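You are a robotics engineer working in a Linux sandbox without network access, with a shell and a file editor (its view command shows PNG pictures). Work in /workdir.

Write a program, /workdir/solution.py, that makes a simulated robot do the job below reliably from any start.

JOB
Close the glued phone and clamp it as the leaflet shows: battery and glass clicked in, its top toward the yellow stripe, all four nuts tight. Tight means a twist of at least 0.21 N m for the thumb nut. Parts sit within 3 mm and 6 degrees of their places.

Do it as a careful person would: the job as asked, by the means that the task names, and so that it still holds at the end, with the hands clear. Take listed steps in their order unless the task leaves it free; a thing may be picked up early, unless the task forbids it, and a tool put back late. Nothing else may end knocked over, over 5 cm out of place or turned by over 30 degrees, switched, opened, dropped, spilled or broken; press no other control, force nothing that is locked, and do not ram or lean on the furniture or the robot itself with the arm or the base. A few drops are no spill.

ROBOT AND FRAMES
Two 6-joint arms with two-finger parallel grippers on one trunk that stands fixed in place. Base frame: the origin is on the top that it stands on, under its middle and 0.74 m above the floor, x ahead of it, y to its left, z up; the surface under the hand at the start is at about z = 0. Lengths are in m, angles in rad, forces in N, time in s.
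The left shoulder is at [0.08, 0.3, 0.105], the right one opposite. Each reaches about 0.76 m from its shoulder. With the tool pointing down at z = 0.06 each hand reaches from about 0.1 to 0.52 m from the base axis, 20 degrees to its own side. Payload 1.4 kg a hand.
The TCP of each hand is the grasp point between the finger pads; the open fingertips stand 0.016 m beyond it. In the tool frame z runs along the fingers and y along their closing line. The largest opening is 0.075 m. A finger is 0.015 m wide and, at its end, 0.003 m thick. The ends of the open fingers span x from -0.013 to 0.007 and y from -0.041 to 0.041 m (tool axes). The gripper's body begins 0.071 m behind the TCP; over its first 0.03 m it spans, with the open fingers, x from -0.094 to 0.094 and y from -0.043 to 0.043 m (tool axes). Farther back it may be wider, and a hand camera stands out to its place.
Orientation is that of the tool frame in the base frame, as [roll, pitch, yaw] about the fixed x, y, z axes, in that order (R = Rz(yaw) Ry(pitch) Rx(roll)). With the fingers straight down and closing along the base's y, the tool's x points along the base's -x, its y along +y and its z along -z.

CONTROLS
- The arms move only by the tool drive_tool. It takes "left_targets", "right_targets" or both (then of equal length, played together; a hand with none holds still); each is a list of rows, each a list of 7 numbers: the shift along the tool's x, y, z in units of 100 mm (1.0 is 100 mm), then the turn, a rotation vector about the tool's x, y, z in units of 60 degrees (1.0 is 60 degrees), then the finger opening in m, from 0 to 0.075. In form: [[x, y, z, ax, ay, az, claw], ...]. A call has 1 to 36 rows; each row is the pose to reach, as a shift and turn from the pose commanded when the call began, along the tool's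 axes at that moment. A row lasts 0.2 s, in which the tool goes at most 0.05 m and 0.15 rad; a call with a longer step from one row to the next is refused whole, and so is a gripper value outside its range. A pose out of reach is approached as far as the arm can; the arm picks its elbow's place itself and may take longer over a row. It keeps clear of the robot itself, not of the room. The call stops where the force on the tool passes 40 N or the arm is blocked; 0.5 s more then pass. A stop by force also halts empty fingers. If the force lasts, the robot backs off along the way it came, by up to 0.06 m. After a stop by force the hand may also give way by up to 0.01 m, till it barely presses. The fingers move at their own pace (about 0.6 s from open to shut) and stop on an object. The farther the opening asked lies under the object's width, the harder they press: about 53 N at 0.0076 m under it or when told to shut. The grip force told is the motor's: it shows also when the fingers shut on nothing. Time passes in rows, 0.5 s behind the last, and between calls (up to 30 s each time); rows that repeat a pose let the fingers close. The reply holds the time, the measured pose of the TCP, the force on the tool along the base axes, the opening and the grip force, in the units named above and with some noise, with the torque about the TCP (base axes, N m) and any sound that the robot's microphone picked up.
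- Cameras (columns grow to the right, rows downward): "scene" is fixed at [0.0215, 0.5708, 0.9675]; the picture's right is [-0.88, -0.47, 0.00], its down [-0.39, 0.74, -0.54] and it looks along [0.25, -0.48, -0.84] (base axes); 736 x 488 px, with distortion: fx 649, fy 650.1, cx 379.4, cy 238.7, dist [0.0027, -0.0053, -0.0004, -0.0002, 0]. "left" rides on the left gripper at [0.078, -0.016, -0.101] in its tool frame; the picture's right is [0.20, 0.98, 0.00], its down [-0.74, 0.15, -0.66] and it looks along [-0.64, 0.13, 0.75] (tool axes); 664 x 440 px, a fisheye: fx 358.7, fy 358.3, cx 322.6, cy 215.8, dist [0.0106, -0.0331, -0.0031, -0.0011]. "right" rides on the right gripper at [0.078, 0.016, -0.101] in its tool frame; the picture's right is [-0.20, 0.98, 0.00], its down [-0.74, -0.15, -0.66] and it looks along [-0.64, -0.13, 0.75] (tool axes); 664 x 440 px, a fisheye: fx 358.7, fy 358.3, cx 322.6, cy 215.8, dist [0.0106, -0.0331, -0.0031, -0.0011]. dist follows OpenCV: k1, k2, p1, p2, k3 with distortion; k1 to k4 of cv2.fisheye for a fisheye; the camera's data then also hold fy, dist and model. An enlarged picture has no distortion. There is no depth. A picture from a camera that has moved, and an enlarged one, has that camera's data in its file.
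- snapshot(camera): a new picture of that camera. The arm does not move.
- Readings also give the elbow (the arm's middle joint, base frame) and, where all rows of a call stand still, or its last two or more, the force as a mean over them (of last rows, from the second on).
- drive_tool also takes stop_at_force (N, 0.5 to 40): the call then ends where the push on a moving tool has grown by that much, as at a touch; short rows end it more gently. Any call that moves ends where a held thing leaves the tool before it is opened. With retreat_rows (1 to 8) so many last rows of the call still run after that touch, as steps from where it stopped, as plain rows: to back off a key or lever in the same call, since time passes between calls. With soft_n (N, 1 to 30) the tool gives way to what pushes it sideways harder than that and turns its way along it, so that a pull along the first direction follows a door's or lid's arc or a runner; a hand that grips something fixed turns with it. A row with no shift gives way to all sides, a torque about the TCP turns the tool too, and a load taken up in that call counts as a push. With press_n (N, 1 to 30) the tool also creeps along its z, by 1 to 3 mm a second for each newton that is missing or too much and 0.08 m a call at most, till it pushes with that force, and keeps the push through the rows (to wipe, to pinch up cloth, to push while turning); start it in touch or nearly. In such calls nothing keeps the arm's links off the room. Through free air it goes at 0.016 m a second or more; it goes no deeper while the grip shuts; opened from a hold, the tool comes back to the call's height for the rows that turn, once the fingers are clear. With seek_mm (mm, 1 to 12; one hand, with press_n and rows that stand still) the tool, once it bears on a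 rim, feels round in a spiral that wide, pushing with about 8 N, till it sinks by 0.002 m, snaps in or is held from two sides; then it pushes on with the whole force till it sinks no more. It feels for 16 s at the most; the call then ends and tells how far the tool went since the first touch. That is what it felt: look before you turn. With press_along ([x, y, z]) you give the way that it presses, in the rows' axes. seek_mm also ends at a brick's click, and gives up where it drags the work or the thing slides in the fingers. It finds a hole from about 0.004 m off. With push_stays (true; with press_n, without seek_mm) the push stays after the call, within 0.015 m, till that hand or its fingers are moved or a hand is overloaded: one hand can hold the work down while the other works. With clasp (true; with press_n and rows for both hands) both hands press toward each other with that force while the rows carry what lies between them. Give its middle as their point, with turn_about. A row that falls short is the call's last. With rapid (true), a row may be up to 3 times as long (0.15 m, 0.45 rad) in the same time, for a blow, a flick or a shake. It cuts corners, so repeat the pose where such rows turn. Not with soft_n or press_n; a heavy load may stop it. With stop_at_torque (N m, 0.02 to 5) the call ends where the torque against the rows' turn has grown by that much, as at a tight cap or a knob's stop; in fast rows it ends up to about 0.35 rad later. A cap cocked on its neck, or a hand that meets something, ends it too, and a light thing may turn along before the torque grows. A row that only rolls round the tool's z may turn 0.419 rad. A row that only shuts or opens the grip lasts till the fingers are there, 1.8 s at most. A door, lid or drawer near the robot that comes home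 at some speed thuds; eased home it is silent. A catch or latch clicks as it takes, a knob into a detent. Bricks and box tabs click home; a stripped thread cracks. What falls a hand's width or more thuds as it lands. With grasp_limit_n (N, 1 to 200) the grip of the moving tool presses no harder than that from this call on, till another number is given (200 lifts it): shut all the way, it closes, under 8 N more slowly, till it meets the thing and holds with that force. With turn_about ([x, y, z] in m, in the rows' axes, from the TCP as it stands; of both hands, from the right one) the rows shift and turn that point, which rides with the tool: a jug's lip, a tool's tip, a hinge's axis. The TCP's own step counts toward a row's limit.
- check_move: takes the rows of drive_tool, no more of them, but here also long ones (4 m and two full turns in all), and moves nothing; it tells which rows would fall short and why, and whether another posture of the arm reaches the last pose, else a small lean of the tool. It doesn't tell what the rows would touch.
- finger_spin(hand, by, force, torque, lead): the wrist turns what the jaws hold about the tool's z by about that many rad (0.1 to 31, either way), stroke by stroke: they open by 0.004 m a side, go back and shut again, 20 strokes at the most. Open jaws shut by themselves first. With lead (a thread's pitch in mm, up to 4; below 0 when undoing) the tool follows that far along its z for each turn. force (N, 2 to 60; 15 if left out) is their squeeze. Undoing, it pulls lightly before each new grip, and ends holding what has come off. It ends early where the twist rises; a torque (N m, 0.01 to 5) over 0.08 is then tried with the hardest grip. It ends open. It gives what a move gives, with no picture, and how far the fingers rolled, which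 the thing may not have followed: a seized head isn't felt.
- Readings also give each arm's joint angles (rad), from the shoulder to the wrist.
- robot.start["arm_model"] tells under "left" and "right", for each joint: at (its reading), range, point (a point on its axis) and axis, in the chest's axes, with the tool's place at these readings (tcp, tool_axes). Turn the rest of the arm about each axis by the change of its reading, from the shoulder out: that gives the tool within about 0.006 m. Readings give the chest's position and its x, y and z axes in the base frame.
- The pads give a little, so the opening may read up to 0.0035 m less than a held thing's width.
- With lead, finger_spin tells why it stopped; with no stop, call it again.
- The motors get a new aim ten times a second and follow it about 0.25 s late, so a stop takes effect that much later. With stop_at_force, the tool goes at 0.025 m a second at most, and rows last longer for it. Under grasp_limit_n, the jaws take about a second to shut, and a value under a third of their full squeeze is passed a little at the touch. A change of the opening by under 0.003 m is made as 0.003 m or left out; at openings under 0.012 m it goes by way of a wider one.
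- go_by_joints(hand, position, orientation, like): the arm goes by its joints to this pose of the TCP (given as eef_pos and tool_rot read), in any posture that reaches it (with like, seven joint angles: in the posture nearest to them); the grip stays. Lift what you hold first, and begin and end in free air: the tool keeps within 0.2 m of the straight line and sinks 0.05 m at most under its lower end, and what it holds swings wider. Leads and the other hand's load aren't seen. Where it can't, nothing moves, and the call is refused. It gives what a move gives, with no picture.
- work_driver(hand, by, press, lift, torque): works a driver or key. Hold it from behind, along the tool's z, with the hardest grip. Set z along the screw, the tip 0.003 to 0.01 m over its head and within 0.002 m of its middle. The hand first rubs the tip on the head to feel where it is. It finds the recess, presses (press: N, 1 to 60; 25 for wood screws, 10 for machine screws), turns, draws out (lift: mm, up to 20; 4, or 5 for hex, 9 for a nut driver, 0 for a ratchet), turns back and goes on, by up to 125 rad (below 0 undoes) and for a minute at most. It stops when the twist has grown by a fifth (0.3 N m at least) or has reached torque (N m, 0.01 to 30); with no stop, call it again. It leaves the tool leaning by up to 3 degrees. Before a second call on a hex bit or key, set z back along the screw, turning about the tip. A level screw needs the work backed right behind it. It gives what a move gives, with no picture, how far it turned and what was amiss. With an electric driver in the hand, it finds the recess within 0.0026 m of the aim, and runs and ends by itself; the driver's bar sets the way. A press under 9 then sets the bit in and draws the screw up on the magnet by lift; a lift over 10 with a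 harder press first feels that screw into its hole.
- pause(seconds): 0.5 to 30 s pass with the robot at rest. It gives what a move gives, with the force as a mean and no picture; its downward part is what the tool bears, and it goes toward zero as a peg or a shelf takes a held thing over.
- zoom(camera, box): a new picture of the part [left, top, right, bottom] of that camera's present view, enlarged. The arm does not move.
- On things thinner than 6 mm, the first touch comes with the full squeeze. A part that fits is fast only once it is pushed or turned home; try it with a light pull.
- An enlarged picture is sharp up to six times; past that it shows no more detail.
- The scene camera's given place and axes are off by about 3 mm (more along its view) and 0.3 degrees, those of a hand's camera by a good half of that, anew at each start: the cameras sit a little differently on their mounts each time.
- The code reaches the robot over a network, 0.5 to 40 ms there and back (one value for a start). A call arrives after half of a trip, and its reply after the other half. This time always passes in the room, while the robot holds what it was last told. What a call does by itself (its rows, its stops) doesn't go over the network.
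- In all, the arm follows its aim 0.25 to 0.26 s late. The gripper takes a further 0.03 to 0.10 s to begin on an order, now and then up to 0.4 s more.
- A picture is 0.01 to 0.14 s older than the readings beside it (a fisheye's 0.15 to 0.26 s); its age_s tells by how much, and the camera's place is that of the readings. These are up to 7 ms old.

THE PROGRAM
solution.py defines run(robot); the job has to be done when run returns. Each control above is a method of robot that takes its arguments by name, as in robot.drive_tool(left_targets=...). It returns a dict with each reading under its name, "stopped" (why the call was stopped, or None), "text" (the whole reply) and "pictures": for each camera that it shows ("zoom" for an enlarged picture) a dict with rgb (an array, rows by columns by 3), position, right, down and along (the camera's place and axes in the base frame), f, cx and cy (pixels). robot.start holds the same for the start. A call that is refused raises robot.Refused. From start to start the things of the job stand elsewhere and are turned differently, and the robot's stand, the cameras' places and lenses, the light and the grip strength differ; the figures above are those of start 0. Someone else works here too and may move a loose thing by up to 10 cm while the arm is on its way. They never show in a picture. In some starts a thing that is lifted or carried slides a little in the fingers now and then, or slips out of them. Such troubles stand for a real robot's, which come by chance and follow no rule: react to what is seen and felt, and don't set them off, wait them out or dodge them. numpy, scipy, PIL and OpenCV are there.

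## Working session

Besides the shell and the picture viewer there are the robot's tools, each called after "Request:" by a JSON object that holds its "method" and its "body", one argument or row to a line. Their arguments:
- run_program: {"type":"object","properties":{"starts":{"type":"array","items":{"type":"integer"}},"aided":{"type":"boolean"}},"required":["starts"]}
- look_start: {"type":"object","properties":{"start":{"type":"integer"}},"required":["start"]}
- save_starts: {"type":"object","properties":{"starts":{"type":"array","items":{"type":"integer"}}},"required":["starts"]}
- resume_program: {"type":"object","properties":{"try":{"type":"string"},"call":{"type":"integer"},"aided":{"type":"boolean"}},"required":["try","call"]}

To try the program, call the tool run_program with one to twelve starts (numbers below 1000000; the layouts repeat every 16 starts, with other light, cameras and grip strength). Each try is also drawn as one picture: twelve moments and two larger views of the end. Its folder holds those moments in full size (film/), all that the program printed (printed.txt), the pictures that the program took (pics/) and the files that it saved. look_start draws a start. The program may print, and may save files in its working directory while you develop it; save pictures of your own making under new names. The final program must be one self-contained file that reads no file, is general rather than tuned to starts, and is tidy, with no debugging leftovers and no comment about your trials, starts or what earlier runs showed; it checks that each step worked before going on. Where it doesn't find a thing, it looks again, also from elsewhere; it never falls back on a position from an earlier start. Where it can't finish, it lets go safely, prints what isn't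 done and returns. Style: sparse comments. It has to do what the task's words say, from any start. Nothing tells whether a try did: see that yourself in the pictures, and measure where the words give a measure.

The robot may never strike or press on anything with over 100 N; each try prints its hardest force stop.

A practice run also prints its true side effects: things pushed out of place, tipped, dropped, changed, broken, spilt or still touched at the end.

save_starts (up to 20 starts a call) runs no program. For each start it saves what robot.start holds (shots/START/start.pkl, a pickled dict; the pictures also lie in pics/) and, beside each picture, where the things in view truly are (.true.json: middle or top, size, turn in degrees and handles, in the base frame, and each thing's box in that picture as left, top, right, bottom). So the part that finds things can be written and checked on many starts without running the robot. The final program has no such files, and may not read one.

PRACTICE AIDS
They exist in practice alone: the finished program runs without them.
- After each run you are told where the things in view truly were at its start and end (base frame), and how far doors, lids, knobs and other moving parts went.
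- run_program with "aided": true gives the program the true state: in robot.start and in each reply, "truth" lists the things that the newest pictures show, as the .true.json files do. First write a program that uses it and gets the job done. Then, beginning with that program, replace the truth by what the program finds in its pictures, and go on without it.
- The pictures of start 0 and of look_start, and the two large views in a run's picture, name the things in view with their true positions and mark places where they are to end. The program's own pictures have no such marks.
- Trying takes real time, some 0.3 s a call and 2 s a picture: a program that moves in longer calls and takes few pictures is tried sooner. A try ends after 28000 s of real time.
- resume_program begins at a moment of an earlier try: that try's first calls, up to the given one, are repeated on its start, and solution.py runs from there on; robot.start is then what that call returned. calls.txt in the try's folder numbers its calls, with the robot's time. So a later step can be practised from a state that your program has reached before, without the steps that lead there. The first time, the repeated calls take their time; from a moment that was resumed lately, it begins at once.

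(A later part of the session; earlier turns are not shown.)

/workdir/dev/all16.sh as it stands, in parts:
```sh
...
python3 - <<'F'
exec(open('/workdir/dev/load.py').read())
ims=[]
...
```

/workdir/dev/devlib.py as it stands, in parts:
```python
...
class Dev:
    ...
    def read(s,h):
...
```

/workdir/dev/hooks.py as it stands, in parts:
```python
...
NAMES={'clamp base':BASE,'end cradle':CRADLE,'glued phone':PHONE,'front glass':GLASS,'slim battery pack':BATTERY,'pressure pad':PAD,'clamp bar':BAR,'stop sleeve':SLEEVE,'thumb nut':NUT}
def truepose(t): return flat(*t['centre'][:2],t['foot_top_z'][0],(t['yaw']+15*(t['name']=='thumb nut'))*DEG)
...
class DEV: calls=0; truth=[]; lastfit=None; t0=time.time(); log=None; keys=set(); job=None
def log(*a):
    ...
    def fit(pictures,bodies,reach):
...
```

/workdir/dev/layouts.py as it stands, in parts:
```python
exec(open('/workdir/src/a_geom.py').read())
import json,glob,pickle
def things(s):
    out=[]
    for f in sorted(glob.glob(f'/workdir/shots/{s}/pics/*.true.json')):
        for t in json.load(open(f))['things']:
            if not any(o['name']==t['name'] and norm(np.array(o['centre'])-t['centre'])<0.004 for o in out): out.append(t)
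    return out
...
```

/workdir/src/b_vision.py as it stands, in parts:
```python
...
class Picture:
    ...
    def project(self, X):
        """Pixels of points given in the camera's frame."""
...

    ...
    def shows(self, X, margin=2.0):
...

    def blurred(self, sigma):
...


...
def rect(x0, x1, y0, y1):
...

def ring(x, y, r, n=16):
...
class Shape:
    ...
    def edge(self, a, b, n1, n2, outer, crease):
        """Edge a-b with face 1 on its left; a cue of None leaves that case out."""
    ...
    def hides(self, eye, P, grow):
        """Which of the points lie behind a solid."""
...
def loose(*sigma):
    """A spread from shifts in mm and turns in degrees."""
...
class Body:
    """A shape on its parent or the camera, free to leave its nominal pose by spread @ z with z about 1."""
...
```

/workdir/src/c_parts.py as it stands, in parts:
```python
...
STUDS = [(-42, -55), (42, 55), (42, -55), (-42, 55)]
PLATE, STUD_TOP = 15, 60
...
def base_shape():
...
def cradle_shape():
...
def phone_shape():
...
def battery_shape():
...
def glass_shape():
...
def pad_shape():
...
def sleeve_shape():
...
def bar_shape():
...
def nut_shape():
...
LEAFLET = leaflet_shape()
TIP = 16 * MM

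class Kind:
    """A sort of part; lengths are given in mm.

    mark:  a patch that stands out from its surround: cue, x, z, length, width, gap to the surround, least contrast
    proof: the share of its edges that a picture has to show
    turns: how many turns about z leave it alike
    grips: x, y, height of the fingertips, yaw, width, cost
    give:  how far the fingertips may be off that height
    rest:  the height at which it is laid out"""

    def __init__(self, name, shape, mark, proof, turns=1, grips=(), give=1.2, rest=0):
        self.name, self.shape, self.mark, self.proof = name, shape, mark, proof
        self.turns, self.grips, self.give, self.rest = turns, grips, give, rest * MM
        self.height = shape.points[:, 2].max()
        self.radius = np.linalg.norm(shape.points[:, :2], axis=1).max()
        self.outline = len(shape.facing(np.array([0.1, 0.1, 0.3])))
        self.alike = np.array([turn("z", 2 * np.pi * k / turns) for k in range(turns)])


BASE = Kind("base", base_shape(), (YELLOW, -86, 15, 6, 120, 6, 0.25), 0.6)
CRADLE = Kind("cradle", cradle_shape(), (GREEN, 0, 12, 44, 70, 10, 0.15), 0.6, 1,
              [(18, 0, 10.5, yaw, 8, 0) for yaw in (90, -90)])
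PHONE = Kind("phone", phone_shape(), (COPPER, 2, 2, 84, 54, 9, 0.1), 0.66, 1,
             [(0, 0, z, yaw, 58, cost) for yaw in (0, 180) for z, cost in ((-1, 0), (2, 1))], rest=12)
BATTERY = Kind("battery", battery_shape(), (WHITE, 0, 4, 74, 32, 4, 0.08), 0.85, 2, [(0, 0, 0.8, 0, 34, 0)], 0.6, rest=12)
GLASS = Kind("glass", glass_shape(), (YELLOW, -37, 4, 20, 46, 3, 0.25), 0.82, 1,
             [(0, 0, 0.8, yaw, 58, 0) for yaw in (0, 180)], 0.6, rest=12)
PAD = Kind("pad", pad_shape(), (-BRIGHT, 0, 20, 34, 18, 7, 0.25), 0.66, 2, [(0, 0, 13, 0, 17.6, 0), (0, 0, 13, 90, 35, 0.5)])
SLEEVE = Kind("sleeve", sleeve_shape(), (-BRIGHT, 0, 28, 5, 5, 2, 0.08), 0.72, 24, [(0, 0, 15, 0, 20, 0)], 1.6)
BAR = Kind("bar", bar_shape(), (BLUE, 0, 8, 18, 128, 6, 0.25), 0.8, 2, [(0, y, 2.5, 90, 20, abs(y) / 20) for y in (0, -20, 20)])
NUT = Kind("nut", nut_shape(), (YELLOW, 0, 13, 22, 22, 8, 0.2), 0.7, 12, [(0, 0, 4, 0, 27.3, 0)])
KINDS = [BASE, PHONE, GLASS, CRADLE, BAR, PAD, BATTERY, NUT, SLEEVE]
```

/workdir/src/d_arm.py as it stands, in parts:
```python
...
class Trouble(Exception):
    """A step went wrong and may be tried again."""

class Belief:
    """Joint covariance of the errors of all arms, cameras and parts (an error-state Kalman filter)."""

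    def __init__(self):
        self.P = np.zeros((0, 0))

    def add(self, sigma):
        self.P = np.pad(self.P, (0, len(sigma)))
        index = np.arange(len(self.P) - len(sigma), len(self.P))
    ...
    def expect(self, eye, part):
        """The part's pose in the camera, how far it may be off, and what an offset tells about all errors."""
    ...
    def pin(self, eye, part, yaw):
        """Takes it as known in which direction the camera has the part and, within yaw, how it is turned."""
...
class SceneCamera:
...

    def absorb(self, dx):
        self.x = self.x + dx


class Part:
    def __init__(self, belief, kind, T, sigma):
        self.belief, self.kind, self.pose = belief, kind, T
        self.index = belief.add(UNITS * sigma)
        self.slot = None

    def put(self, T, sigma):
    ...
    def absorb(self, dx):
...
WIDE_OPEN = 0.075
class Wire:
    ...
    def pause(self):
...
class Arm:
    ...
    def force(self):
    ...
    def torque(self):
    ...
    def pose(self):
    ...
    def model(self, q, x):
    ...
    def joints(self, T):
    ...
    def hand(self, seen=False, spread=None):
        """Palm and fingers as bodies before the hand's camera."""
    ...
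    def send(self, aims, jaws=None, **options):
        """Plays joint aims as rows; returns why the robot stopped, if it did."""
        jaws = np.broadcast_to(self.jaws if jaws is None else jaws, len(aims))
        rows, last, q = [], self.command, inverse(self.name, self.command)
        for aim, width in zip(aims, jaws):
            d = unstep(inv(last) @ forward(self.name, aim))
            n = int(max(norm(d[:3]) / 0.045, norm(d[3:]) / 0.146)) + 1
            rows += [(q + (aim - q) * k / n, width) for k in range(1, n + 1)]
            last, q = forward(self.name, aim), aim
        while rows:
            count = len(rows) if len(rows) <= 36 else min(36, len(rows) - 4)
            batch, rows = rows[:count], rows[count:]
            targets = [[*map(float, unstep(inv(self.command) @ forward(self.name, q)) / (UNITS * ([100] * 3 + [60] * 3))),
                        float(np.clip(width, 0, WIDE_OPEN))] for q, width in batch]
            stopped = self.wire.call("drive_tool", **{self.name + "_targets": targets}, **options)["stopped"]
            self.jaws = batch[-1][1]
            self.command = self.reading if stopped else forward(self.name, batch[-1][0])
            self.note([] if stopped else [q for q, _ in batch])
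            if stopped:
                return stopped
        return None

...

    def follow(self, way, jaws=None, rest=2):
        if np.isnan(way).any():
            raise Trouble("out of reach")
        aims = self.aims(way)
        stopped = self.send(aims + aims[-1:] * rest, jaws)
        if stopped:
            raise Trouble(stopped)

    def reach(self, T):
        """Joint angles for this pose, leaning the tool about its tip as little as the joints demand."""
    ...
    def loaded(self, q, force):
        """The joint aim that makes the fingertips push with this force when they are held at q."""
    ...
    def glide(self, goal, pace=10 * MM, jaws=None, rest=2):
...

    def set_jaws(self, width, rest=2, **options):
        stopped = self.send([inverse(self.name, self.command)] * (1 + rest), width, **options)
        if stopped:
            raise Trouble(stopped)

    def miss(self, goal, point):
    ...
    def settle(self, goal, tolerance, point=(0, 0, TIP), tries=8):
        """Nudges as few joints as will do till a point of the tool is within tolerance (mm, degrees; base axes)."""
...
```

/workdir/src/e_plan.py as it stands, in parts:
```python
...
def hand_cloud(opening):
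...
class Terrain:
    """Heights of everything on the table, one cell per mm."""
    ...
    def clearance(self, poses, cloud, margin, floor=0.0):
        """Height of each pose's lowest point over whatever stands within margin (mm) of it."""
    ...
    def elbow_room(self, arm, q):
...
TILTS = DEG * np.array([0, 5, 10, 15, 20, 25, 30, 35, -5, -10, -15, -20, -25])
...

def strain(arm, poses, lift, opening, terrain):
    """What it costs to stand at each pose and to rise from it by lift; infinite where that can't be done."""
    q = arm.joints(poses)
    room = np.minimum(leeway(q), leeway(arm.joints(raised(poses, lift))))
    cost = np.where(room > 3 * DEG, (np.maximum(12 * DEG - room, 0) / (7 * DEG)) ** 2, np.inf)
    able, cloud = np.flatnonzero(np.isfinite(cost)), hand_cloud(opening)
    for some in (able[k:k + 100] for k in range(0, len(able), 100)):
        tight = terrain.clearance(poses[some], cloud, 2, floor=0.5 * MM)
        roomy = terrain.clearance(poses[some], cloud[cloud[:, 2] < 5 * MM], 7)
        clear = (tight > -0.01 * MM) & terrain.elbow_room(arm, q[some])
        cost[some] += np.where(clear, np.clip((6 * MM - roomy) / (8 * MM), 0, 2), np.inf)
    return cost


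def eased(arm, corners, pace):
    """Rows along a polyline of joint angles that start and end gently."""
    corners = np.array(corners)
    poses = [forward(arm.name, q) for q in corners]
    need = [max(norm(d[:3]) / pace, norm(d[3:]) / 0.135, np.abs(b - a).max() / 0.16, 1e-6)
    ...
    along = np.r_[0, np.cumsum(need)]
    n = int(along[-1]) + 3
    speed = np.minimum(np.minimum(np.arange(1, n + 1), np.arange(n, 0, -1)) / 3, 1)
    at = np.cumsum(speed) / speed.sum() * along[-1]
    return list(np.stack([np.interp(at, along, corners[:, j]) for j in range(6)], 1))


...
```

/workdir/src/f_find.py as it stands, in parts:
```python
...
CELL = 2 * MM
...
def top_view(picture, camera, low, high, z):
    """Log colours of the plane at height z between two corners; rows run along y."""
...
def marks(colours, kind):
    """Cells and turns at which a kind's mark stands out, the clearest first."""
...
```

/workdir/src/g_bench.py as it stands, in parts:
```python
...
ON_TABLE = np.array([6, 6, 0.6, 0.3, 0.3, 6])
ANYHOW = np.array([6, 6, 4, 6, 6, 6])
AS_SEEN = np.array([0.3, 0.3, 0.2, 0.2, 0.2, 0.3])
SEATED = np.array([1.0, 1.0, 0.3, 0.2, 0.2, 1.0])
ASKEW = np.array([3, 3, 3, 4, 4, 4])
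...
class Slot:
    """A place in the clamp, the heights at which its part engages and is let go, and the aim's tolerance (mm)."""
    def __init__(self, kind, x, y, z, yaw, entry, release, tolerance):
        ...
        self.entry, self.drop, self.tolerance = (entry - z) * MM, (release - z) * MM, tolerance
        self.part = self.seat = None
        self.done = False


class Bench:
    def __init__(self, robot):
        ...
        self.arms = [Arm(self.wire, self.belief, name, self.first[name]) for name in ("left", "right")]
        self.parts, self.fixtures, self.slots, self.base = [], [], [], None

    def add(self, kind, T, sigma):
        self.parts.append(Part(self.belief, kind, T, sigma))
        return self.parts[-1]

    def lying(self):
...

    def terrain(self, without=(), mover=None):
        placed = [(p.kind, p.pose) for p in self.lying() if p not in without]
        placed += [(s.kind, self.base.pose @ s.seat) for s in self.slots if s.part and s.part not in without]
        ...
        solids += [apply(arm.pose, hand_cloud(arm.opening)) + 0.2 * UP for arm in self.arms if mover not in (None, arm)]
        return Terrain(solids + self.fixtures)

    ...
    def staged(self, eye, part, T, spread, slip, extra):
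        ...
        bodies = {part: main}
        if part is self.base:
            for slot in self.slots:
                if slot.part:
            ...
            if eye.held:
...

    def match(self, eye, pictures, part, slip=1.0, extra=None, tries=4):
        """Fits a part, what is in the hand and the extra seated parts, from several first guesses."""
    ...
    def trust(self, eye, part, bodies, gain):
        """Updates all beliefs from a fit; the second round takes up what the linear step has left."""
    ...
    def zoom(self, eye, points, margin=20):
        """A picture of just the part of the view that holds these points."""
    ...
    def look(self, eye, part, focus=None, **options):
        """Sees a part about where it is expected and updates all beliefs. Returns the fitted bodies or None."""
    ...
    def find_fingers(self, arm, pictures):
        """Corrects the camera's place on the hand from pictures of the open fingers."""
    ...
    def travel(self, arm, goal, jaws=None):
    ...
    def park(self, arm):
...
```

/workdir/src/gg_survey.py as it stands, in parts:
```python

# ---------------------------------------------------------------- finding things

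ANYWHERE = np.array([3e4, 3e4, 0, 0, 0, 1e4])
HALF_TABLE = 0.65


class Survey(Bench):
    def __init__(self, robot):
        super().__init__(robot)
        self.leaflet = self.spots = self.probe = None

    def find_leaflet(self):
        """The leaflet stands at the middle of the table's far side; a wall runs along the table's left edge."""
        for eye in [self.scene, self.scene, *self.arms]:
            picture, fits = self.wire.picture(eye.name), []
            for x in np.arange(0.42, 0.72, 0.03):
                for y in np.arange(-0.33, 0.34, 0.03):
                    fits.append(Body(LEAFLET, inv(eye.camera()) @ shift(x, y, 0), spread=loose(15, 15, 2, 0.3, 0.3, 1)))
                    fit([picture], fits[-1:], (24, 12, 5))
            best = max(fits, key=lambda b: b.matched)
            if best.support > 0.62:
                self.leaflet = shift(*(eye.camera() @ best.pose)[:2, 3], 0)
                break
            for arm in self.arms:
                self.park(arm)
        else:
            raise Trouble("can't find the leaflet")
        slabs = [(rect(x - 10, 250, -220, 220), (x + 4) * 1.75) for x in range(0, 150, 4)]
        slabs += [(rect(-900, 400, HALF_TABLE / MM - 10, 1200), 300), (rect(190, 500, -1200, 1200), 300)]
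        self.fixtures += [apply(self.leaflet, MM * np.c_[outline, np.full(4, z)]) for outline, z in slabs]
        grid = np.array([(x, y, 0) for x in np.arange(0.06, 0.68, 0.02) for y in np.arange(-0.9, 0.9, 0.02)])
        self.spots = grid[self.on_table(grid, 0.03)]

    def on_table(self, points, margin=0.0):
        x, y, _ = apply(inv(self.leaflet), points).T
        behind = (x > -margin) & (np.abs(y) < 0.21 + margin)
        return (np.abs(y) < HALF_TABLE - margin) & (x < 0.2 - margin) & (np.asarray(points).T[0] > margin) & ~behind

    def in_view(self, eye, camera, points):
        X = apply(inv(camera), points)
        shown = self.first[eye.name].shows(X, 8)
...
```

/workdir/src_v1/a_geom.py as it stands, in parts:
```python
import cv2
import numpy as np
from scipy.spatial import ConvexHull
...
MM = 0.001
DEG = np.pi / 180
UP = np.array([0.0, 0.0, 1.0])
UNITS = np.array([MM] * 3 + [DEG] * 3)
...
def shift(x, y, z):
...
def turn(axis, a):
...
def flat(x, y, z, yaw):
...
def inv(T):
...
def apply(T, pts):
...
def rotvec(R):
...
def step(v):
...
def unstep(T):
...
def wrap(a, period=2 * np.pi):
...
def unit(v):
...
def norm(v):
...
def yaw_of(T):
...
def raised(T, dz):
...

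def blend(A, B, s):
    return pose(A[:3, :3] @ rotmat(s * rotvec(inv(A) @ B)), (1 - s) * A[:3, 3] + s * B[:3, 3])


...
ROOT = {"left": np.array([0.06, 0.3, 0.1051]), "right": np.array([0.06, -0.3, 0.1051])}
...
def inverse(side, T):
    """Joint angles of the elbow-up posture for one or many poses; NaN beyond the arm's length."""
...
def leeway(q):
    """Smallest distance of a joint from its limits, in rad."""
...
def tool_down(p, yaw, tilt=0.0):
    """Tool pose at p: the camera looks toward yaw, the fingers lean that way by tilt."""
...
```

```bash
cd /workdir; python3 - <<'E'
def sub(p,pairs):
    s=open(p).read()
    for a,b in pairs:
        assert s.count(a)==1,(p,a,s.count(a)); s=s.replace(a,b)
    open(p,'w').write(s)
sub('src/a_geom.py',[("import cv2\n","from collections import namedtuple\n\nimport cv2\n"),
("def blend(A","""def easing(rows):
    \"\"\"Shares of a way that takes so many rows at full speed, with a gentle start and end.\"\"\"
    n = int(rows) + 3
    speed = np.minimum(np.minimum(np.arange(1, n + 1), np.arange(n, 0, -1)) / 3, 1)
    return np.cumsum(speed) / speed.sum()


def blend(A""")])
sub('src/e_plan.py',[("""    n = int(along[-1]) + 3
    speed = np.minimum(np.minimum(np.arange(1, n + 1), np.arange(n, 0, -1)) / 3, 1)
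    at = np.cumsum(speed) / speed.sum() * along[-1]
""","    at = easing(along[-1]) * along[-1]\n"),
("""    able, cloud = np.flatnonzero(np.isfinite(cost)), hand_cloud(opening)
""","""    able, cloud = np.flatnonzero(np.isfinite(cost)) if terrain else [], hand_cloud(min(opening, WIDE_OPEN))
""")])
sub('src/d_arm.py',[("n = int(max(norm(d[:3]) / 0.045, norm(d[3:]) / 0.146)) + 1","n = int(max(norm(d[:3]) / 0.045, norm(d[3:]) / 0.146) / (3 if options.get(\"rapid\") else 1)) + 1"),
("""    def follow(self, way, jaws=None, rest=2):
        if np.isnan(way).any():
            raise Trouble("out of reach")
        aims = self.aims(way)
        stopped = self.send(aims + aims[-1:] * rest, jaws)
        if stopped:
""","""    def attempt(self, way, jaws=None, rest=2, **options):
        if np.isnan(way).any():
            raise Trouble("out of reach")
        aims = self.aims(way)
        return self.send(aims + aims[-1:] * rest, jaws, **options)

    def follow(self, way, jaws=None, rest=2):
        stopped = self.attempt(way, jaws, rest)
        if stopped:
"""),
("""    def set_jaws(self, width, rest=2, **options):
        stopped = self.send([inverse(self.name, self.command)] * (1 + rest), width, **options)""","""    def set_jaws(self, width, rest=2):
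        stopped = self.send([inverse(self.name, self.command)] * (1 + rest), width)"""),
("""    def absorb(self, dx):
        self.pose = self.pose @ step(dx)
""","""    def absorb(self, dx):
        self.pose = self.pose @ step(dx)

    @property
    def resting(self):
        \"\"\"Its pose, lifted where that would reach into the table.\"\"\"
        return raised(self.pose, max(-apply(self.pose, self.kind.shape.points)[:, 2].min(), 0))
"""),
("        self.slot = None\n","        self.slot, self.moves = None, 0\n")])
s=open('src/c_parts.py').read()
s=s[:s.index("class Kind:")]+'''class Kind:
    """A sort of part; lengths are given in mm.

    mark:  a patch that stands out from its surround: cue, x, z, length, width, gap to the surround, least contrast
    tint:  the log of red and of blue over green in that patch
    proof: the share of its edges that a picture has to show
    turns: how many turns about z leave it alike
    grips: x, y, height of the fingertips, yaw, width, cost
    give:  how far the fingertips may be off that height
    mat:   the dark mat on whose stand it is laid out"""

    def __init__(self, name, shape, mark, tint, proof, turns=1, grips=(), give=1.2, mat=None):
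        self.name, self.shape, self.mark, self.tint, self.proof = name, shape, mark, np.array(tint), proof
        self.turns, self.grips, self.give, self.mat = turns, grips, give, mat
        self.size = shape.points.max(0)
        self.height = self.size[2]
        self.radius = np.linalg.norm(shape.points[:, :2], axis=1).max()
        self.alike = np.array([turn("z", 2 * np.pi * k / turns) for k in range(turns)])


BASE = Kind("base", base_shape(), (YELLOW, -86, 15, 6, 120, 6, 0.25), (0.22, -1.1), 0.6)
CRADLE = Kind("cradle", cradle_shape(), (GREEN, 0, 12, 44, 70, 10, 0.15), (-0.57, -0.37), 0.6, 1,
              [(18, 0, 10.5, yaw, 8, 0) for yaw in (90, -90)])
PHONE = Kind("phone", phone_shape(), (COPPER, 2, 2, 84, 54, 9, 0.1), (0.27, -0.46), 0.64, 1,
             [(0, 0, z, yaw, 58, cost) for yaw in (0, 180) for z, cost in ((-1, 0), (2, 1))], mat=rect(-85, 85, -47, 143))
BATTERY = Kind("battery", battery_shape(), (WHITE, 0, 4, 74, 32, 4, 0.08), (0, -0.01), 0.85, 2,
               [(0, 0, 0.8, 0, 34, 0)], 0.6, mat=rect(-85, 85, -149, 149))
GLASS = Kind("glass", glass_shape(), (YELLOW, -37, 4, 20, 46, 3, 0.25), (0.25, -1.3), 0.82, 1,
             [(0, 0, 0.8, yaw, 58, 0) for yaw in (0, 180)], 0.6, mat=rect(-85, 85, -143, 47))
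PAD = Kind("pad", pad_shape(), (-BRIGHT, 0, 20, 34, 18, 7, 0.25), (0, -0.02), 0.66, 2,
           [(0, 0, 13, 0, 17.6, 0), (0, 0, 13, 90, 35, 0.5)])
SLEEVE = Kind("sleeve", sleeve_shape(), (-BRIGHT, 0, 28, 5, 5, 2, 0.08), (0.03, -0.08), 0.72, 24, [(0, 0, 15, 0, 20, 0)], 1.6)
BAR = Kind("bar", bar_shape(), (BLUE, 0, 8, 18, 128, 6, 0.25), (-0.33, 0.47), 0.8, 2,
           [(0, y, 2.5, 90, 20, abs(y) / 20) for y in (0, -20, 20)])
NUT = Kind("nut", nut_shape(), (YELLOW, 0, 13, 22, 22, 8, 0.2), (0.22, -0.9), 0.7, 12, [(0, 0, 4, 0, 27.3, 0)])
KINDS = [BASE, PHONE, GLASS, CRADLE, BAR, PAD, BATTERY, NUT, SLEEVE]
STAND = 12 * MM
'''
open('src/c_parts.py','w').write(s)
s=open('src/f_find.py').read()
s+='''

def tinted(picture, kind, T):
    """Whether a kind's mark has its colour, with the part at this pose before the camera."""
    _, x, z, length, width, _, _ = kind.mark
    length, width = (14, 14) if kind is SLEEVE else (0.6 * length, 0.6 * width)
    points = MM * np.array([(x + a * length, b * width, z) for a in np.linspace(-0.5, 0.5, 5) for b in np.linspace(-0.5, 0.5, 5)])
    uv = picture.project(apply(T, points)).astype(np.float32)
    logs = np.log(np.median(cv2.remap(picture.blurred(0.7), uv[None], None, cv2.INTER_LINEAR)[0], 0) + 8)
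    return norm(logs[::2] - logs[1] - kind.tint) < 0.15 + 0.38 * norm(kind.tint)
'''
open('src/f_find.py','w').write(s)
sub('src/g_bench.py',[("        if part is self.base:\n            for slot","        if part.kind is BASE:\n            for slot"),
("""    def add(self, kind, T, sigma):
        self.parts.append(Part(self.belief, kind, T, sigma))
        return self.parts[-1]
""","""    def forget(self, part):
        self.parts = [p for p in self.parts if p is not part]
        self.lost[part.kind] = part.pose[:3, 3]
"""),
("self.parts, self.fixtures, self.slots, self.base = [], [], [], None","self.parts, self.fixtures, self.slots, self.base, self.lost = [], [], [], None, {}"),
("""        placed = [(p.kind, p.pose) for p in self.lying() if p not in without]""","""        placed = [(p.kind, p.pose) for p in self.lying() if p not in without]"""),
("def terrain(self, without=(), mover=None):","def terrain(self, without=(), mover=None, mats=()):"),
("Terrain(solids + self.fixtures)","Terrain(solids + self.fixtures + list(mats))"),
("        self.part = self.seat = None\n        self.done = False","        self.part = self.seat = None\n        self.done, self.tries = False, 0"),
])
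open('src/gg_survey.py','w').write('''

# ---------------------------------------------------------------- finding things

ANYWHERE = np.array([3e4, 3e4, 0, 0, 0, 1e4])
HALF_TABLE = 0.65


class Survey(Bench):
    def __init__(self, robot):
        super().__init__(robot)
        self.leaflet = self.spots = self.probe = None
        self.views, self.mats = [], []

    def find_leaflet(self):
        """The leaflet stands at the middle of the table's far side; a wall runs along the table's left edge."""
        for eye in [self.scene, self.scene, *self.arms]:
            picture, fits = self.wire.picture(eye.name), []
            for x in np.arange(0.42, 0.72, 0.03):
                for y in np.arange(-0.33, 0.34, 0.03):
                    fits.append(Body(LEAFLET, inv(eye.camera()) @ shift(x, y, 0), spread=loose(15, 15, 2, 0.3, 0.3, 1)))
                    fit([picture], fits[-1:], (24, 12, 5))
            best = max(fits, key=lambda b: b.matched)
            if best.support > 0.62:
                self.leaflet = shift(*(eye.camera() @ best.pose)[:2, 3], 0)
                break
            for arm in self.arms:
                self.park(arm)
        else:
            raise Trouble("can't find the leaflet")
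        slabs = [(rect(x - 12, 250, -222, 222), (x + 4) * 1.75) for x in range(0, 150, 4)]
        slabs += [(rect(-900, 400, HALF_TABLE / MM - 10, 1200), 300), (rect(190, 500, -1200, 1200), 300)]
        self.fixtures += [apply(self.leaflet, MM * np.c_[outline, np.full(4, z)]) for outline, z in slabs]
        grid = np.array([(x, y, 0) for x in np.arange(0.06, 0.68, 0.02) for y in np.arange(-0.9, 0.9, 0.02)])
        self.spots = grid[self.on_table(grid, 0.03)]

    def on_table(self, points, margin=0.0):
        x, y, _ = apply(inv(self.leaflet), points).T
        behind = (x > -margin) & (np.abs(y) < 0.21 + margin)
        return (np.abs(y) < HALF_TABLE - margin) & (x < 0.2 - margin) & (np.asarray(points).T[0] > margin) & ~behind

    def in_view(self, eye, camera, points):
        X = apply(inv(camera), points)
        shown = self.first[eye.name].shows(X, 8)
        for body in eye.hand() if eye is not self.scene else ():
            back = inv(body.pose)
            shown[shown] = ~body.shape.hides(back[:3, 3], apply(back, X[shown]), 1 * MM)
        return shown

    def list_views(self, arm):
        """High poses of a hand, each with the spots of the table that it shows well."""
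        terrain, cloud, root = self.terrain(), hand_cloud(WIDE_OPEN), ROOT[arm.name] * [1, 1, 0]
        for az in np.arange(-105, 106, 15) * DEG:
            for r in (0.16, 0.22, 0.28, 0.34, 0.40):
                for roll in np.arange(-90, 91, 45) * DEG:
                    poses = np.array([tool_down(root + [r * np.cos(az), r * np.sin(az), z], az + roll) for z in (0.17, 0.15, 0.13)])
                    q = arm.joints(poses)
                    good = (leeway(q) > 2 * DEG) & (terrain.clearance(poses, cloud, 25) > 0.02)
                    T = poses[good.argmax()]
                    if good.any() and T[0, 3] > 0.1 and T[1, 3] * np.sign(root[1]) > -0.08 and terrain.elbow_room(arm, q[good])[0]:
                        camera = T @ arm.mount
                        shown = np.linalg.norm(self.spots - camera[:3, 3], axis=1) < 1.6 * camera[2, 3]
                        for x, y in ring(0, 0, 0.03, 4):
                            shown[shown] = self.in_view(arm, camera, self.spots[shown] + [x, y, 0])
                        self.views.append((arm, T, q[good.argmax()], shown))

    # ------------------------------------------------------------ one picture

    def guesses(self, eye, picture, kinds):
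        """Where the marks of these kinds stand out: the kind, and the mark's pose before the camera."""
        camera = eye.camera()
        spots = self.spots[self.in_view(eye, camera, self.spots)]
        if eye is not self.scene:
            spots = spots[np.linalg.norm(spots - camera[:3, 3], axis=1) < 2 * camera[2, 3]]
        if not len(spots):
            return
        low = spots.min(0) - 0.06
        colours = top_view(picture, camera, low, spots.max(0) + 0.06, 15 * MM)
        for kind in kinds:
            found = np.array([flat(*(low[:2] + cell * CELL), 15 * MM, yaw) for cell, yaw in marks(colours, kind)]).reshape(-1, 4, 4)
            found = inv(camera) @ found[self.in_view(eye, camera, found[:, :3, 3]) & self.on_table(found[:, :3, 3])]
            found = [T for T in found if tinted(picture, kind, T @ shift(-kind.mark[1] * MM, 0, -kind.mark[2] * MM))]
            yield from ((kind, T) for T in found[:12 if kind is SLEEVE else 6])

    def taken(self, eye, kind, T):
        """Whether a known thing already accounts for what is seen there."""
        for part in self.lying():
            off = apply(inv(part.pose), T[:3, 3])[:2]
            if part.kind is kind:
                spread = self.belief.expect(eye, part)[1][:2]
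                if off @ np.linalg.solve(spread @ spread.T + np.eye(2) * (8 * MM) ** 2, off) < 9:
                    return True
            if part.kind is not BASE and kind is not BAR and part.kind.radius > kind.radius:
                if (np.abs(off) < 0.8 * part.kind.size[:2]).all():
                    return True
        return any(s.part and s.kind is kind and norm((self.base.pose @ s.seat - T)[:2, 3]) < 28 * MM for s in self.slots)

    def confirm(self, eye, picture, kind, mark, height, sigma):
        """Fits a kind at a guess, as lying at this height, and looks closer; returns the new part or None."""
        origin, mark = eye.camera()[:3, 3], eye.camera() @ mark
        ray = mark[:3, 3] - origin
        place = origin + ray * (height + kind.mark[2] * MM - origin[2]) / ray[2]
        turns = {1: (0, 180), 12: (0, 10, 20)}.get(kind.turns, (0,))
        poses = [flat(*place[:2], height, yaw_of(mark) + a * DEG) @ shift(-kind.mark[1] * MM, 0, 0) for a in turns]
        if any(self.taken(eye, kind, T) for T in poses):
            return None
        part = self.probe = self.probe or Part(self.belief, kind, poses[0], sigma)
        part.kind = kind

        def attempt(T):
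            part.put(T, np.maximum(sigma, ANYWHERE))
            self.belief.pin(eye, part, 6)
            return self.match(eye, [picture], part, tries=3)

        bodies, gain = attempt(max(poses, key=lambda T: attempt(T)[0][part].matched) if len(poses) > 1 else poses[0])
        body = bodies[part]
        if not self.proven(body, kind, 0.1) or not tinted(picture, kind, body.pose):
            return None
        fit([self.zoom(eye, apply(eye.camera() @ body.pose, kind.shape.points))], list(bodies.values()), (2, 1.2))
        if not self.proven(body, kind) or self.taken(eye, kind, eye.camera() @ body.pose):
            return None
        self.parts.append(part)
        self.probe = None
        self.trust(eye, part, bodies, gain)
        return part

    @staticmethod
    def proven(body, kind, grace=0.0):
        enough = 0.3 if kind is BASE else 0.7 if kind.radius < 0.05 else 0.55
        return body.support > kind.proof - grace and body.shown > enough and norm(body.z) < 5

    def review(self, eye, picture):
        """Learns about the arm from the known parts in a picture, and drops those that are gone."""
        for part in sorted(self.lying(), key=lambda p: -p.kind.radius):
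            camera = eye.camera()
            if self.in_view(eye, camera, part.pose[None, :3, 3])[0]:
                bodies, gain = self.match(eye, [picture], part)
                if self.proven(bodies[part], part.kind):
                    self.trust(eye, part, bodies, gain)
                elif eye is not self.scene and bodies[part].shown > 0.8 and norm((camera - part.pose)[:3, 3]) < 1.6 * camera[2, 3]:
                    if not self.look(eye, part):
                        self.forget(part)

    def spot(self, eye, kinds, laid_out=False):
        """Adds the new parts of these kinds that a picture shows; laid out, they are still where they were put for the job."""
        picture = self.wire.picture(eye.name)
        self.review(eye, picture)
        for kind, mark in list(self.guesses(eye, picture, kinds)):
            if kind is BASE:
                rests = [] if self.base in self.parts else [(0, ON_TABLE)]
            elif laid_out and kind is not PAD:
                rests = [(0 if kind.mat is None else STAND, ON_TABLE)]
            else:
                rests = [(5 * MM, ANYHOW)]
                if self.base and norm((eye.camera() @ mark - self.base.pose)[:2, 3]) < BASE.radius:
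                    rests += [(z * MM, ANYHOW) for z in (18, 32, 46)]
            for height, sigma in rests:
                part = self.confirm(eye, picture, kind, mark, height, sigma)
                if part:
                    self.base = part if kind is BASE else self.base
                    if kind.mat is not None and abs(part.pose[2, 3] - STAND) < 4 * MM and not part.moves:
                        self.mats.append(apply(part.pose, MM * np.c_[kind.mat, np.zeros(4)]))
                    break

    # ------------------------------------------------------------ many pictures

    def missing(self):
        """The kinds of which fewer parts are known than the job takes."""
        return [k for k in KINDS if sum(p.kind is k for p in self.parts) < max(sum(s.kind is k for s in self.slots), 1)]

    def search(self, kinds, found, near=None, laid_out=False, limit=36):
        """Goes from view to view, the most promising first, till found() holds."""
        def worth(view):
            arm, _, q, shown = view
            return need[shown].sum() / (1 + 0.25 * np.abs(q - arm.link)[[0, 5]].sum() + 0.4 * (not arm.busy))

        need, views = np.ones(len(self.spots)), list(self.views)
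        if near is not None:
            need += 40 * np.exp(-(np.linalg.norm(self.spots - near, axis=1) / 0.11) ** 2)
        for _ in range(limit):
            if found():
                break
            arm, T, _, shown = views.pop(int(np.argmax([worth(view) for view in views])))
            self.travel(arm, T, None if arm.held else WIDE_OPEN)
            self.spot(arm, kinds, laid_out)
            need[shown] *= 0.15
        return found()

    def seek(self, kind):
        """Makes sure that a loose part of this kind is known."""
        def found():
            return any(p.kind is kind for p in self.lying())

        near = self.lost.get(kind, self.leaflet[:3, 3] - [0.2, 0, 0] if kind is BASE else None)
        for limit in (6, 30):
            if not self.search([kind], found, near, limit=limit):
                for arm in self.arms:
                    self.park(arm)
                self.spot(self.scene, [kind])
        if not found():
            raise Stuck(f"can't find the {kind.name}")

    def calibrate(self, arm):
        """Views the base with the wrist rolled three ways."""
        terrain, root = self.terrain(), ROOT[arm.name] * [1, 1, 0]
        out = (self.base.pose[:3, 3] - root) * [1, 1, 0]
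        for roll, height in ((0, 0.14), (55, 0.13), (-55, 0.12), (0, 0.11)):
            p = root + unit(out) * min(norm(out) - 0.03, 0.46) + height * UP
            T = tool_down(p, np.arctan2(out[1], out[0]) + roll * DEG * (1 if norm(out) < 0.52 else 0.6))
            if terrain.clearance(arm.model(arm.reach(T), arm.x)[None], hand_cloud(WIDE_OPEN), 15)[0] > 0.01:
                self.travel(arm, T)
                self.look(arm, self.base, tries=14)

    def survey(self):
        if not self.views:
            self.find_leaflet()
            for arm in self.arms:
                self.park(arm)
                self.wire.pause()
                self.find_fingers(arm, [self.first[arm.name], self.wire.picture(arm.name)])
            for arm in self.arms:
                self.list_views(arm)
        self.spot(self.scene, [BASE])
        self.seek(BASE)
        for arm in sorted(self.arms, key=lambda a: norm(self.base.pose[:3, 3] - ROOT[a.name])):
            self.calibrate(arm)
        self.search(KINDS, lambda: not self.missing(), laid_out=True, limit=22)
''')
sub('src/d_arm.py',[('''class Belief:''','''class Stuck(Trouble):
    """Trying again won't help."""


class Belief:''')])
E
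cat > src/h_job.py <<'E'


# ---------------------------------------------------------------- choosing what to move, and how

ROOM = 14 * MM
LOOSE_ROOM = 5 * MM
DETOUR = 3.0

# A part is taken as turned by way_in; it goes to a slot as turned by way_out or, with no slot, to that pose on the table.
Move = namedtuple("Move", "cost part arm grip way_in slot way_out")


def cheapest(moves):
    return min(filter(None, moves), key=lambda move: move.cost, default=None)


class Planner(Survey):
    def __init__(self, robot):
        super().__init__(robot)
        self.slots = [Slot(CRADLE, -50.7, 0, 15.4, 180, 22.5, 15, 0.7), Slot(CRADLE, 50.7, 0, 15.4, 0, 22.5, 15, 0.7),
                      Slot(PHONE, 0, 0, 23, 0, 38, 23, 0.9), Slot(BATTERY, 1.7, 0, 26, 0, 26, 26.5, 0.45),
                      Slot(GLASS, 0, 0, 30, 0, 36.5, 31, 0.7), Slot(PAD, 0, 0, 32.6, 0, 38, 32.6, 0.8)]
        self.slots += [Slot(SLEEVE, x, y, 15.4, 0, STUD_TOP, 21, 0.6) for x, y in STUDS]
        self.slots += [Slot(BAR, x, 0, 43.5, 0, STUD_TOP, 44.5, 0.6) for x in (-42, 42)]
        self.slots += [Slot(NUT, x, y, 53.6, 0, STUD_TOP, 58, 0.45) for x, y in STUDS]
        self.phone = self.slots[2]

    def above(self, slot, lift):
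        """The pose of a part lifted from its place; battery and glass go by the phone."""
        T = slot.pose
        if slot.kind in (BATTERY, GLASS):
            T = flat(*self.phone.seat[:2, 3], 0, yaw_of(self.phone.seat)) @ T
        return self.base.pose @ raised(T, lift)

    def options(self, kind, T, lift, room, terrain, onward=0):
        """For each arm and grip: the lowest strain over the part's like turns, and that turn.

        The hand must be able to go on clockwise by onward such turns, and had better manage one more."""
        found = {}
        for arm in self.arms:
            for grip in kind_grips(kind) if norm((T[:3, 3] - ROOT[arm.name])[:2]) < 0.7 else ():
                cost = strain(arm, T @ kind.alike @ grip.pose, lift, grip.width + room, terrain)
                if onward:
                    cost = np.max([np.roll(cost, k) for k in range(onward + 1)], 0) + np.isinf(np.roll(cost, onward + 1))
                if np.isfinite(cost.min()):
                    found[arm, grip] = (cost.min() + grip.cost / 2, kind.alike[cost.argmin()])
        return found

    def takes(self, part, terrain):
        return self.options(part.kind, part.resting, 20 * MM, ROOM, terrain)

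    def gives(self, slot, terrain):
        lift = slot.entry + 6 * MM - slot.drop
        return self.options(slot.kind, self.above(slot, slot.drop), lift, LOOSE_ROOM, terrain, 2 * (slot.kind is NUT))

    def put_down(self, part, takes, gives=None, avoid=None):
        """The easiest move to a free pose on the table from which one of the grips in gives can take the part on."""
        def costs(options, room, terrain):
            keys = [k for arm in self.arms for k in sorted((k for k in options if k[0] is arm), key=lambda k: options[k][0])[:6]]
            return keys, np.array([options[arm, grip][0] + strain(arm, poses @ grip.pose, 20 * MM, grip.width + room, terrain)
                                   for arm, grip in keys])

        if not takes or gives == {}:
            return None
        terrain, size = self.terrain(without=[part], mats=self.mats), part.kind.size
        outline = np.array([(x, y, 0) for x in np.linspace(-size[0], size[0], int(size[0] / 0.009) + 2)
                            for y in np.linspace(-size[1], size[1], int(size[1] / 0.009) + 2)])
        spots = self.spots[self.on_table(self.spots, part.kind.radius + 0.03)]
        if avoid is not None:
            spots = spots[np.linalg.norm(spots - avoid.pose[:3, 3], axis=1) > avoid.kind.radius + part.kind.radius + 0.07]
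        poses = (np.array([shift(*p) for p in spots])[:, None] @ NUT.alike).reshape(-1, 4, 4)
        poses = np.concatenate([some[terrain.clearance(some, outline, 12) > -MM] for some in np.array_split(poses, 20)])
        if not len(poses):
            return None
        extra = np.linalg.norm(poses[:, :3, 3] - part.pose[:3, 3], axis=1) * 2
        extra += np.concatenate([terrain.clearance(some, outline, 28) < -MM for some in np.array_split(poses, 20)])
        for ground in (None, terrain):
            keys, there = costs(takes, LOOSE_ROOM, ground)
            total = extra + there.min(0) + costs(gives or takes, ROOM, ground)[1].min(0)
            order = np.argsort(total)[:300]
            poses, extra, best = poses[order], extra[order], keys[there[:, order[0]].argmin()]
        return Move(total.min() + DETOUR, part, *best, takes[best][1], None, poses[0]) if np.isfinite(total.min()) else None

    def plan(self, parts, slots, without=()):
        """The easiest move toward one of the slots: straight there, or first to a handier pose on the table."""
        terrain = self.terrain(without=[*without, *(p for p in parts if p.pose[2, 3] > STAND + 2 * MM)])
        gives = {slot: self.gives(slot, terrain) for slot in slots}
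        takes = {part: self.takes(part, self.terrain(without=[part, *without])) for part in parts}
        best = cheapest(Move(takes[part][key][0] + cost, part, *key, takes[part][key][1], slot, way)
                        for part in parts for slot in slots for key, (cost, way) in gives[slot].items() if key in takes[part])
        if best and (best.cost < DETOUR or best.part.moves):
            return best
        anywhere = dict(sorted((item for slot in slots for item in gives[slot].items()), key=lambda item: -item[1][0]))
        return cheapest([best] + [self.put_down(part, takes[part], anywhere) for part in parts if part.moves < 3])

    def choose(self, kind):
        """The next move for this kind, if need be that of another part out of the way."""
        slots = [s for s in self.slots if s.kind is kind and not s.part]
        parts = [p for p in self.lying() if p.kind is kind]
        move = self.plan(parts, slots)
        pairs = [(part, other) for part in parts for other in self.lying() if other not in (part, self.base)]
        for part, other in sorted(pairs, key=lambda p: norm((p[0].pose - p[1].pose)[:2, 3]) - p[1].kind.radius)[:5]:
            if not move and other.moves < 3 and self.plan([part], slots, [other]):
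                move = self.put_down(other, self.takes(other, self.terrain(without=[other])), avoid=part)
        return move


# ---------------------------------------------------------------- taking and placing

class Handling(Planner):
    def take(self, move):
        part, arm, grip = move.part, move.arm, move.grip

        def goal(lift=0.0):
            return raised(part.pose @ move.way_in @ grip.pose, lift)

        def sight(**options):
            if part not in self.parts or not self.look(arm, part, **options):
                self.forget(part)
                raise Trouble(f"the {part.kind.name} isn't where it was")

        above = part.kind.height - apply(grip.pose, [0, 0, TIP])[2] + 8 * MM
        self.travel(arm, goal(above + 14 * MM), WIDE_OPEN)
        known = set(self.parts)
        self.spot(arm, [k for k in KINDS if any(s.kind is k and not s.part for s in self.slots)])
        sight(tries=10)
        if set(self.parts) - known:
            raise Trouble("there is a new part nearby")
        arm.glide(goal(above), jaws=min(grip.width + ROOM, WIDE_OPEN))
        sight()
        arm.settle(goal(above), [1.5, 1.5, 3, 1.5, 1.5, 1.5])
        arm.glide(goal(1.5 * MM), 6 * MM)
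        sight()
        arm.settle(goal(), [1.2, 1.2, part.kind.give, 0.9, 0.9, 1.2])
        held = inv(arm.pose) @ part.pose @ move.way_in
        arm.set_jaws(0.0, rest=3)
        if abs(arm.opening - grip.width + 1.5 * MM) > 3.5 * MM:
            raise Trouble("missed the grip")
        arm.held, arm.grip = part, shift(0, -apply(held @ grip.pose, [0, 0, TIP])[1], 0) @ held
        arm.glide(raised(arm.pose, 18 * MM), 5 * MM)

    def let_go(self, arm):
        arm.held = None
        arm.set_jaws(min(arm.opening + 1.5 * MM + LOOSE_ROOM, WIDE_OPEN))
        self.withdraw(arm)

    def withdraw(self, arm):
        arm.glide(raised(arm.pose, 16 * MM), 4 * MM, rest=0)
        arm.glide(raised(arm.pose, 20 * MM), 8 * MM, WIDE_OPEN)

    def set_down(self, arm, T):
        """Lowers the held part till the table stops it."""
        part = arm.held
        self.travel(arm, raised(T, 30 * MM) @ inv(arm.grip))
        self.review(arm, self.wire.picture(arm.name))
        for lift in (8, 2, -1, -4, -7, -10, -14):
            goal = raised(T, lift * MM) @ inv(arm.grip)
            arm.glide(goal, 4 * MM)
            if lift < 0 and arm.miss(goal, arm.grip[:3, 3])[2] < -3 * MM:
                break
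        here = arm.pose @ arm.grip
        part.put(flat(*here[:2, 3], 0, yaw_of(here)), ON_TABLE)
        part.moves += 1
        self.let_go(arm)
        if not self.look(arm, part, tries=10):
            self.forget(part)

    def sight_load(self, arm, slot, slip):
        """Sees the held part and the clamp in one view."""
        extra = {self.phone.part: 2 * AS_SEEN} if slot.kind is BATTERY else {}
        for slip, tries in ((slip, 8 if slip > 1 else 3), (5, 24)):
            here = arm.pose @ arm.grip
            focus = np.vstack([apply(raised(here, z), slot.kind.shape.points) for z in (0, -12 * MM)])
            seen = self.look(arm, self.base, focus, slip=slip, extra=extra, tries=tries)
            if not seen:
                self.forget(self.base)
                raise Trouble("the base isn't where it was")
            if seen[arm.held].support > 0.5:
                for part in extra:
                    part.slot.seat = seen[part].local
                return
        raise Trouble("can't see the part in the hand")

    def offset(self, arm, slot, way):
        """How the held part lies to its place, in mm and degrees."""
        return unstep(inv(self.above(slot, 0) @ way) @ arm.pose @ arm.grip) / UNITS

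    def line_up(self, arm, slot, way, lift, height=1.5):
        yaw = 30 if slot.kind in (SLEEVE, NUT) else slot.tolerance / slot.kind.radius * MM / DEG
        for attempt in range(5):
            self.sight_load(arm, slot, 0.7)
            tolerance = np.array([slot.tolerance, slot.tolerance, height, 1.2, 1.2, yaw]) * (1 + 0.1 * attempt)
            if arm.settle(self.above(slot, lift) @ way @ inv(arm.grip), tolerance, arm.grip[:3, 3], tries=5) == 0:
                break

    def insert(self, arm, slot, way):
        def go(lift, pace):
            goal = self.above(slot, lift) @ way @ inv(arm.grip)
            arm.glide(goal, pace)
            return -arm.miss(goal, arm.grip[:3, 3])[2]

        clear = max(slot.entry + 14 * MM, STUD_TOP * MM + 6 * MM - slot.pose[2, 3])
        self.travel(arm, self.above(slot, clear) @ way @ inv(arm.grip))
        self.sight_load(arm, slot, 2.0)
        for _ in range(5):
            go(slot.entry + 3 * MM, 6 * MM)
            self.line_up(arm, slot, way, slot.entry + 3 * MM)
            if slot.entry - slot.drop < 10 * MM or go(slot.entry - 6 * MM, 3 * MM) < 3.5 * MM:
                go(slot.drop, 4 * MM)
                if slot.kind is BATTERY:
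                    self.line_up(arm, slot, way, slot.drop + 0.3 * MM, 0.8)
                self.sight_load(arm, slot, 1.0)
                off = self.offset(arm, slot, way)
                if off[2] < slot.drop / MM + 2.5 and norm(off[:2]) < 2.5:
                    return
        raise Trouble("the part won't go in")

    def assign(self, part, slot, way, lift=0.0):
        slot.part, part.slot, slot.seat = part, slot, inv(self.base.pose) @ self.above(slot, lift) @ way
        slot.tries = 0

    def overlook(self, slot, fresh):
        """An arm whose camera has the slot in view: the one that is there, or the easiest to bring."""
        T = self.base.pose @ slot.seat
        for arm in self.arms:
            if arm.busy and not fresh and norm((arm.pose - T)[:2, 3]) < 0.04:
                return arm
        terrain, choices = self.terrain(), []
        for arm in self.arms:
            for tilt in TILTS:
                poses = np.array([tool_down([*T[:2, 3], 0.1], a, tilt) for a in np.arange(0, 360, 30) * DEG])
                costs = strain(arm, poses, 0, WIDE_OPEN, terrain) + (tilt / (18 * DEG)) ** 2
                costs += 3 * np.array([norm(rotvec(inv(arm.pose) @ P)) < 0.7 for P in poses]) * arm.busy
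                choices.append((costs.min(), arm, poses[costs.argmin()]))
        _, arm, goal = min(choices, key=lambda c: c[0])
        self.travel(arm, goal, WIDE_OPEN)
        return arm

    def see_seat(self, arm, slot, spread, tries=8):
        """How the slot's part lies to its place (mm, degrees), or None if it isn't seen."""
        focus = apply(self.base.pose @ slot.seat, slot.kind.shape.points)
        seen = self.look(arm, self.base, focus, extra={slot.part: spread}, tries=tries)
        if not seen:
            self.forget(self.base)
            raise Trouble("the base isn't where it was")
        if seen[slot.part].support < 0.6:
            return None
        slot.seat = seen[slot.part].local
        offs = [unstep(inv(self.above(slot, 0) @ way) @ self.base.pose @ slot.seat) / UNITS for way in slot.kind.alike]
        return min(offs, key=lambda off: abs(off[5]))

    def inspect(self, slot):
        """Makes sure that a part sits in its place and returns its height over it; otherwise the part counts as loose again."""
        highest = {PAD: 2.5, BAR: 2.5, NUT: 7.0}.get(slot.kind, 1.3)
        for fresh in (False, True):
            arm = self.overlook(slot, fresh)
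            for spread, tries in ((SEATED, 8), (ASKEW, 24)):
                off = self.see_seat(arm, slot, spread, tries)
                if off is not None and norm(off[:2]) < 2.2 and off[2] < highest and norm(off[3:5]) < 3:
                    if abs(off[5]) < 4 or slot.kind.turns > 2:
                        return off[2] * MM
        part = self.vacate(slot)
        if off is None:
            self.forget(part)
        raise Trouble(f"the {slot.kind.name} doesn't sit right")

    def vacate(self, slot):
        part = slot.part
        part.put(self.base.pose @ slot.seat, SEATED * 2)
        slot.part = part.slot = None
        return part
E
cat > src/i_fasten.py <<'E'


# ---------------------------------------------------------------- clicking in and screwing down

CLICK = 1.5 * MM
PITCH = 1 * MM
NUT_RESTS, NUT_RUNS = 5.7 * MM, 0.15 * MM
NUT_ROOM = 11 * MM
TIGHT = 0.35
NOTCH = 5 * DEG


class Fastening(Handling):
    def __init__(self, robot):
        super().__init__(robot)
        self.drag = {arm: [0.05] for arm in self.arms}

    def press(self, slot, x):
        """Pushes on the part with the fingertips, harder and harder till it snaps."""
        def goal(lift):
            return self.base.pose @ slot.seat @ shift(x, 0, slot.kind.height + lift) @ grip.pose

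        terrain, choices = self.terrain(without=[slot.part]), []
        for arm in self.arms:
            for grip in (Grip((0, 0, 0, yaw, 13, 0), tilt) for yaw in range(0, 360, 30) for tilt in TILTS):
                cost = strain(arm, goal(0)[None], 20 * MM, grip.width, terrain)[0] + 2 * grip.cost + 0.3 * (not arm.busy)
                if np.isfinite(cost) and leeway(arm.loaded(arm.joints(goal(0)), -36 * UP)) > 0:
                    choices.append((cost, arm, grip))
        if not choices:
            raise Trouble("out of reach")
        _, arm, grip = min(choices, key=lambda c: c[0])
        self.travel(arm, goal(30 * MM), grip.width)
        self.see_base(arm)
        arm.glide(goal(4 * MM), 6 * MM)
        self.see_base(arm)
        arm.settle(goal(4 * MM), [1.5, 1.5, 2, 2, 2, 4])
        arm.glide(goal(-2 * MM), 2 * MM)
        touch, push = inverse(arm.name, arm.reading), 0.0
        for level in (8, 12, 16, 20, 23, 26, 29, 32, 34):
            start, push = push, push + np.clip(level - arm.force[2], 1, 9)
            if arm.send([arm.loaded(touch, -f * UP) for f in (*np.linspace(start, push, 3), push, push)]):
                push = 0.0
            if not push or "snap" in self.wire.sounds:
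                break
        arm.send([arm.loaded(touch, -f * UP) for f in np.linspace(push, -2, 6)])
        self.withdraw(arm)

    def click_in(self, slot):
        """Presses till the part is heard to snap and seen to have sunk; a part that won't is placed anew."""
        while self.inspect(slot) > (-0.3 if "snap" in self.wire.sounds else -0.9) * MM:
            if slot.tries == 3:
                self.vacate(slot)
                raise Trouble(f"the {slot.kind.name} won't click in")
            self.wire.sounds, slot.tries = "", slot.tries + 1
            self.press(slot, (0, 18 * MM, -18 * MM)[slot.tries - 1])
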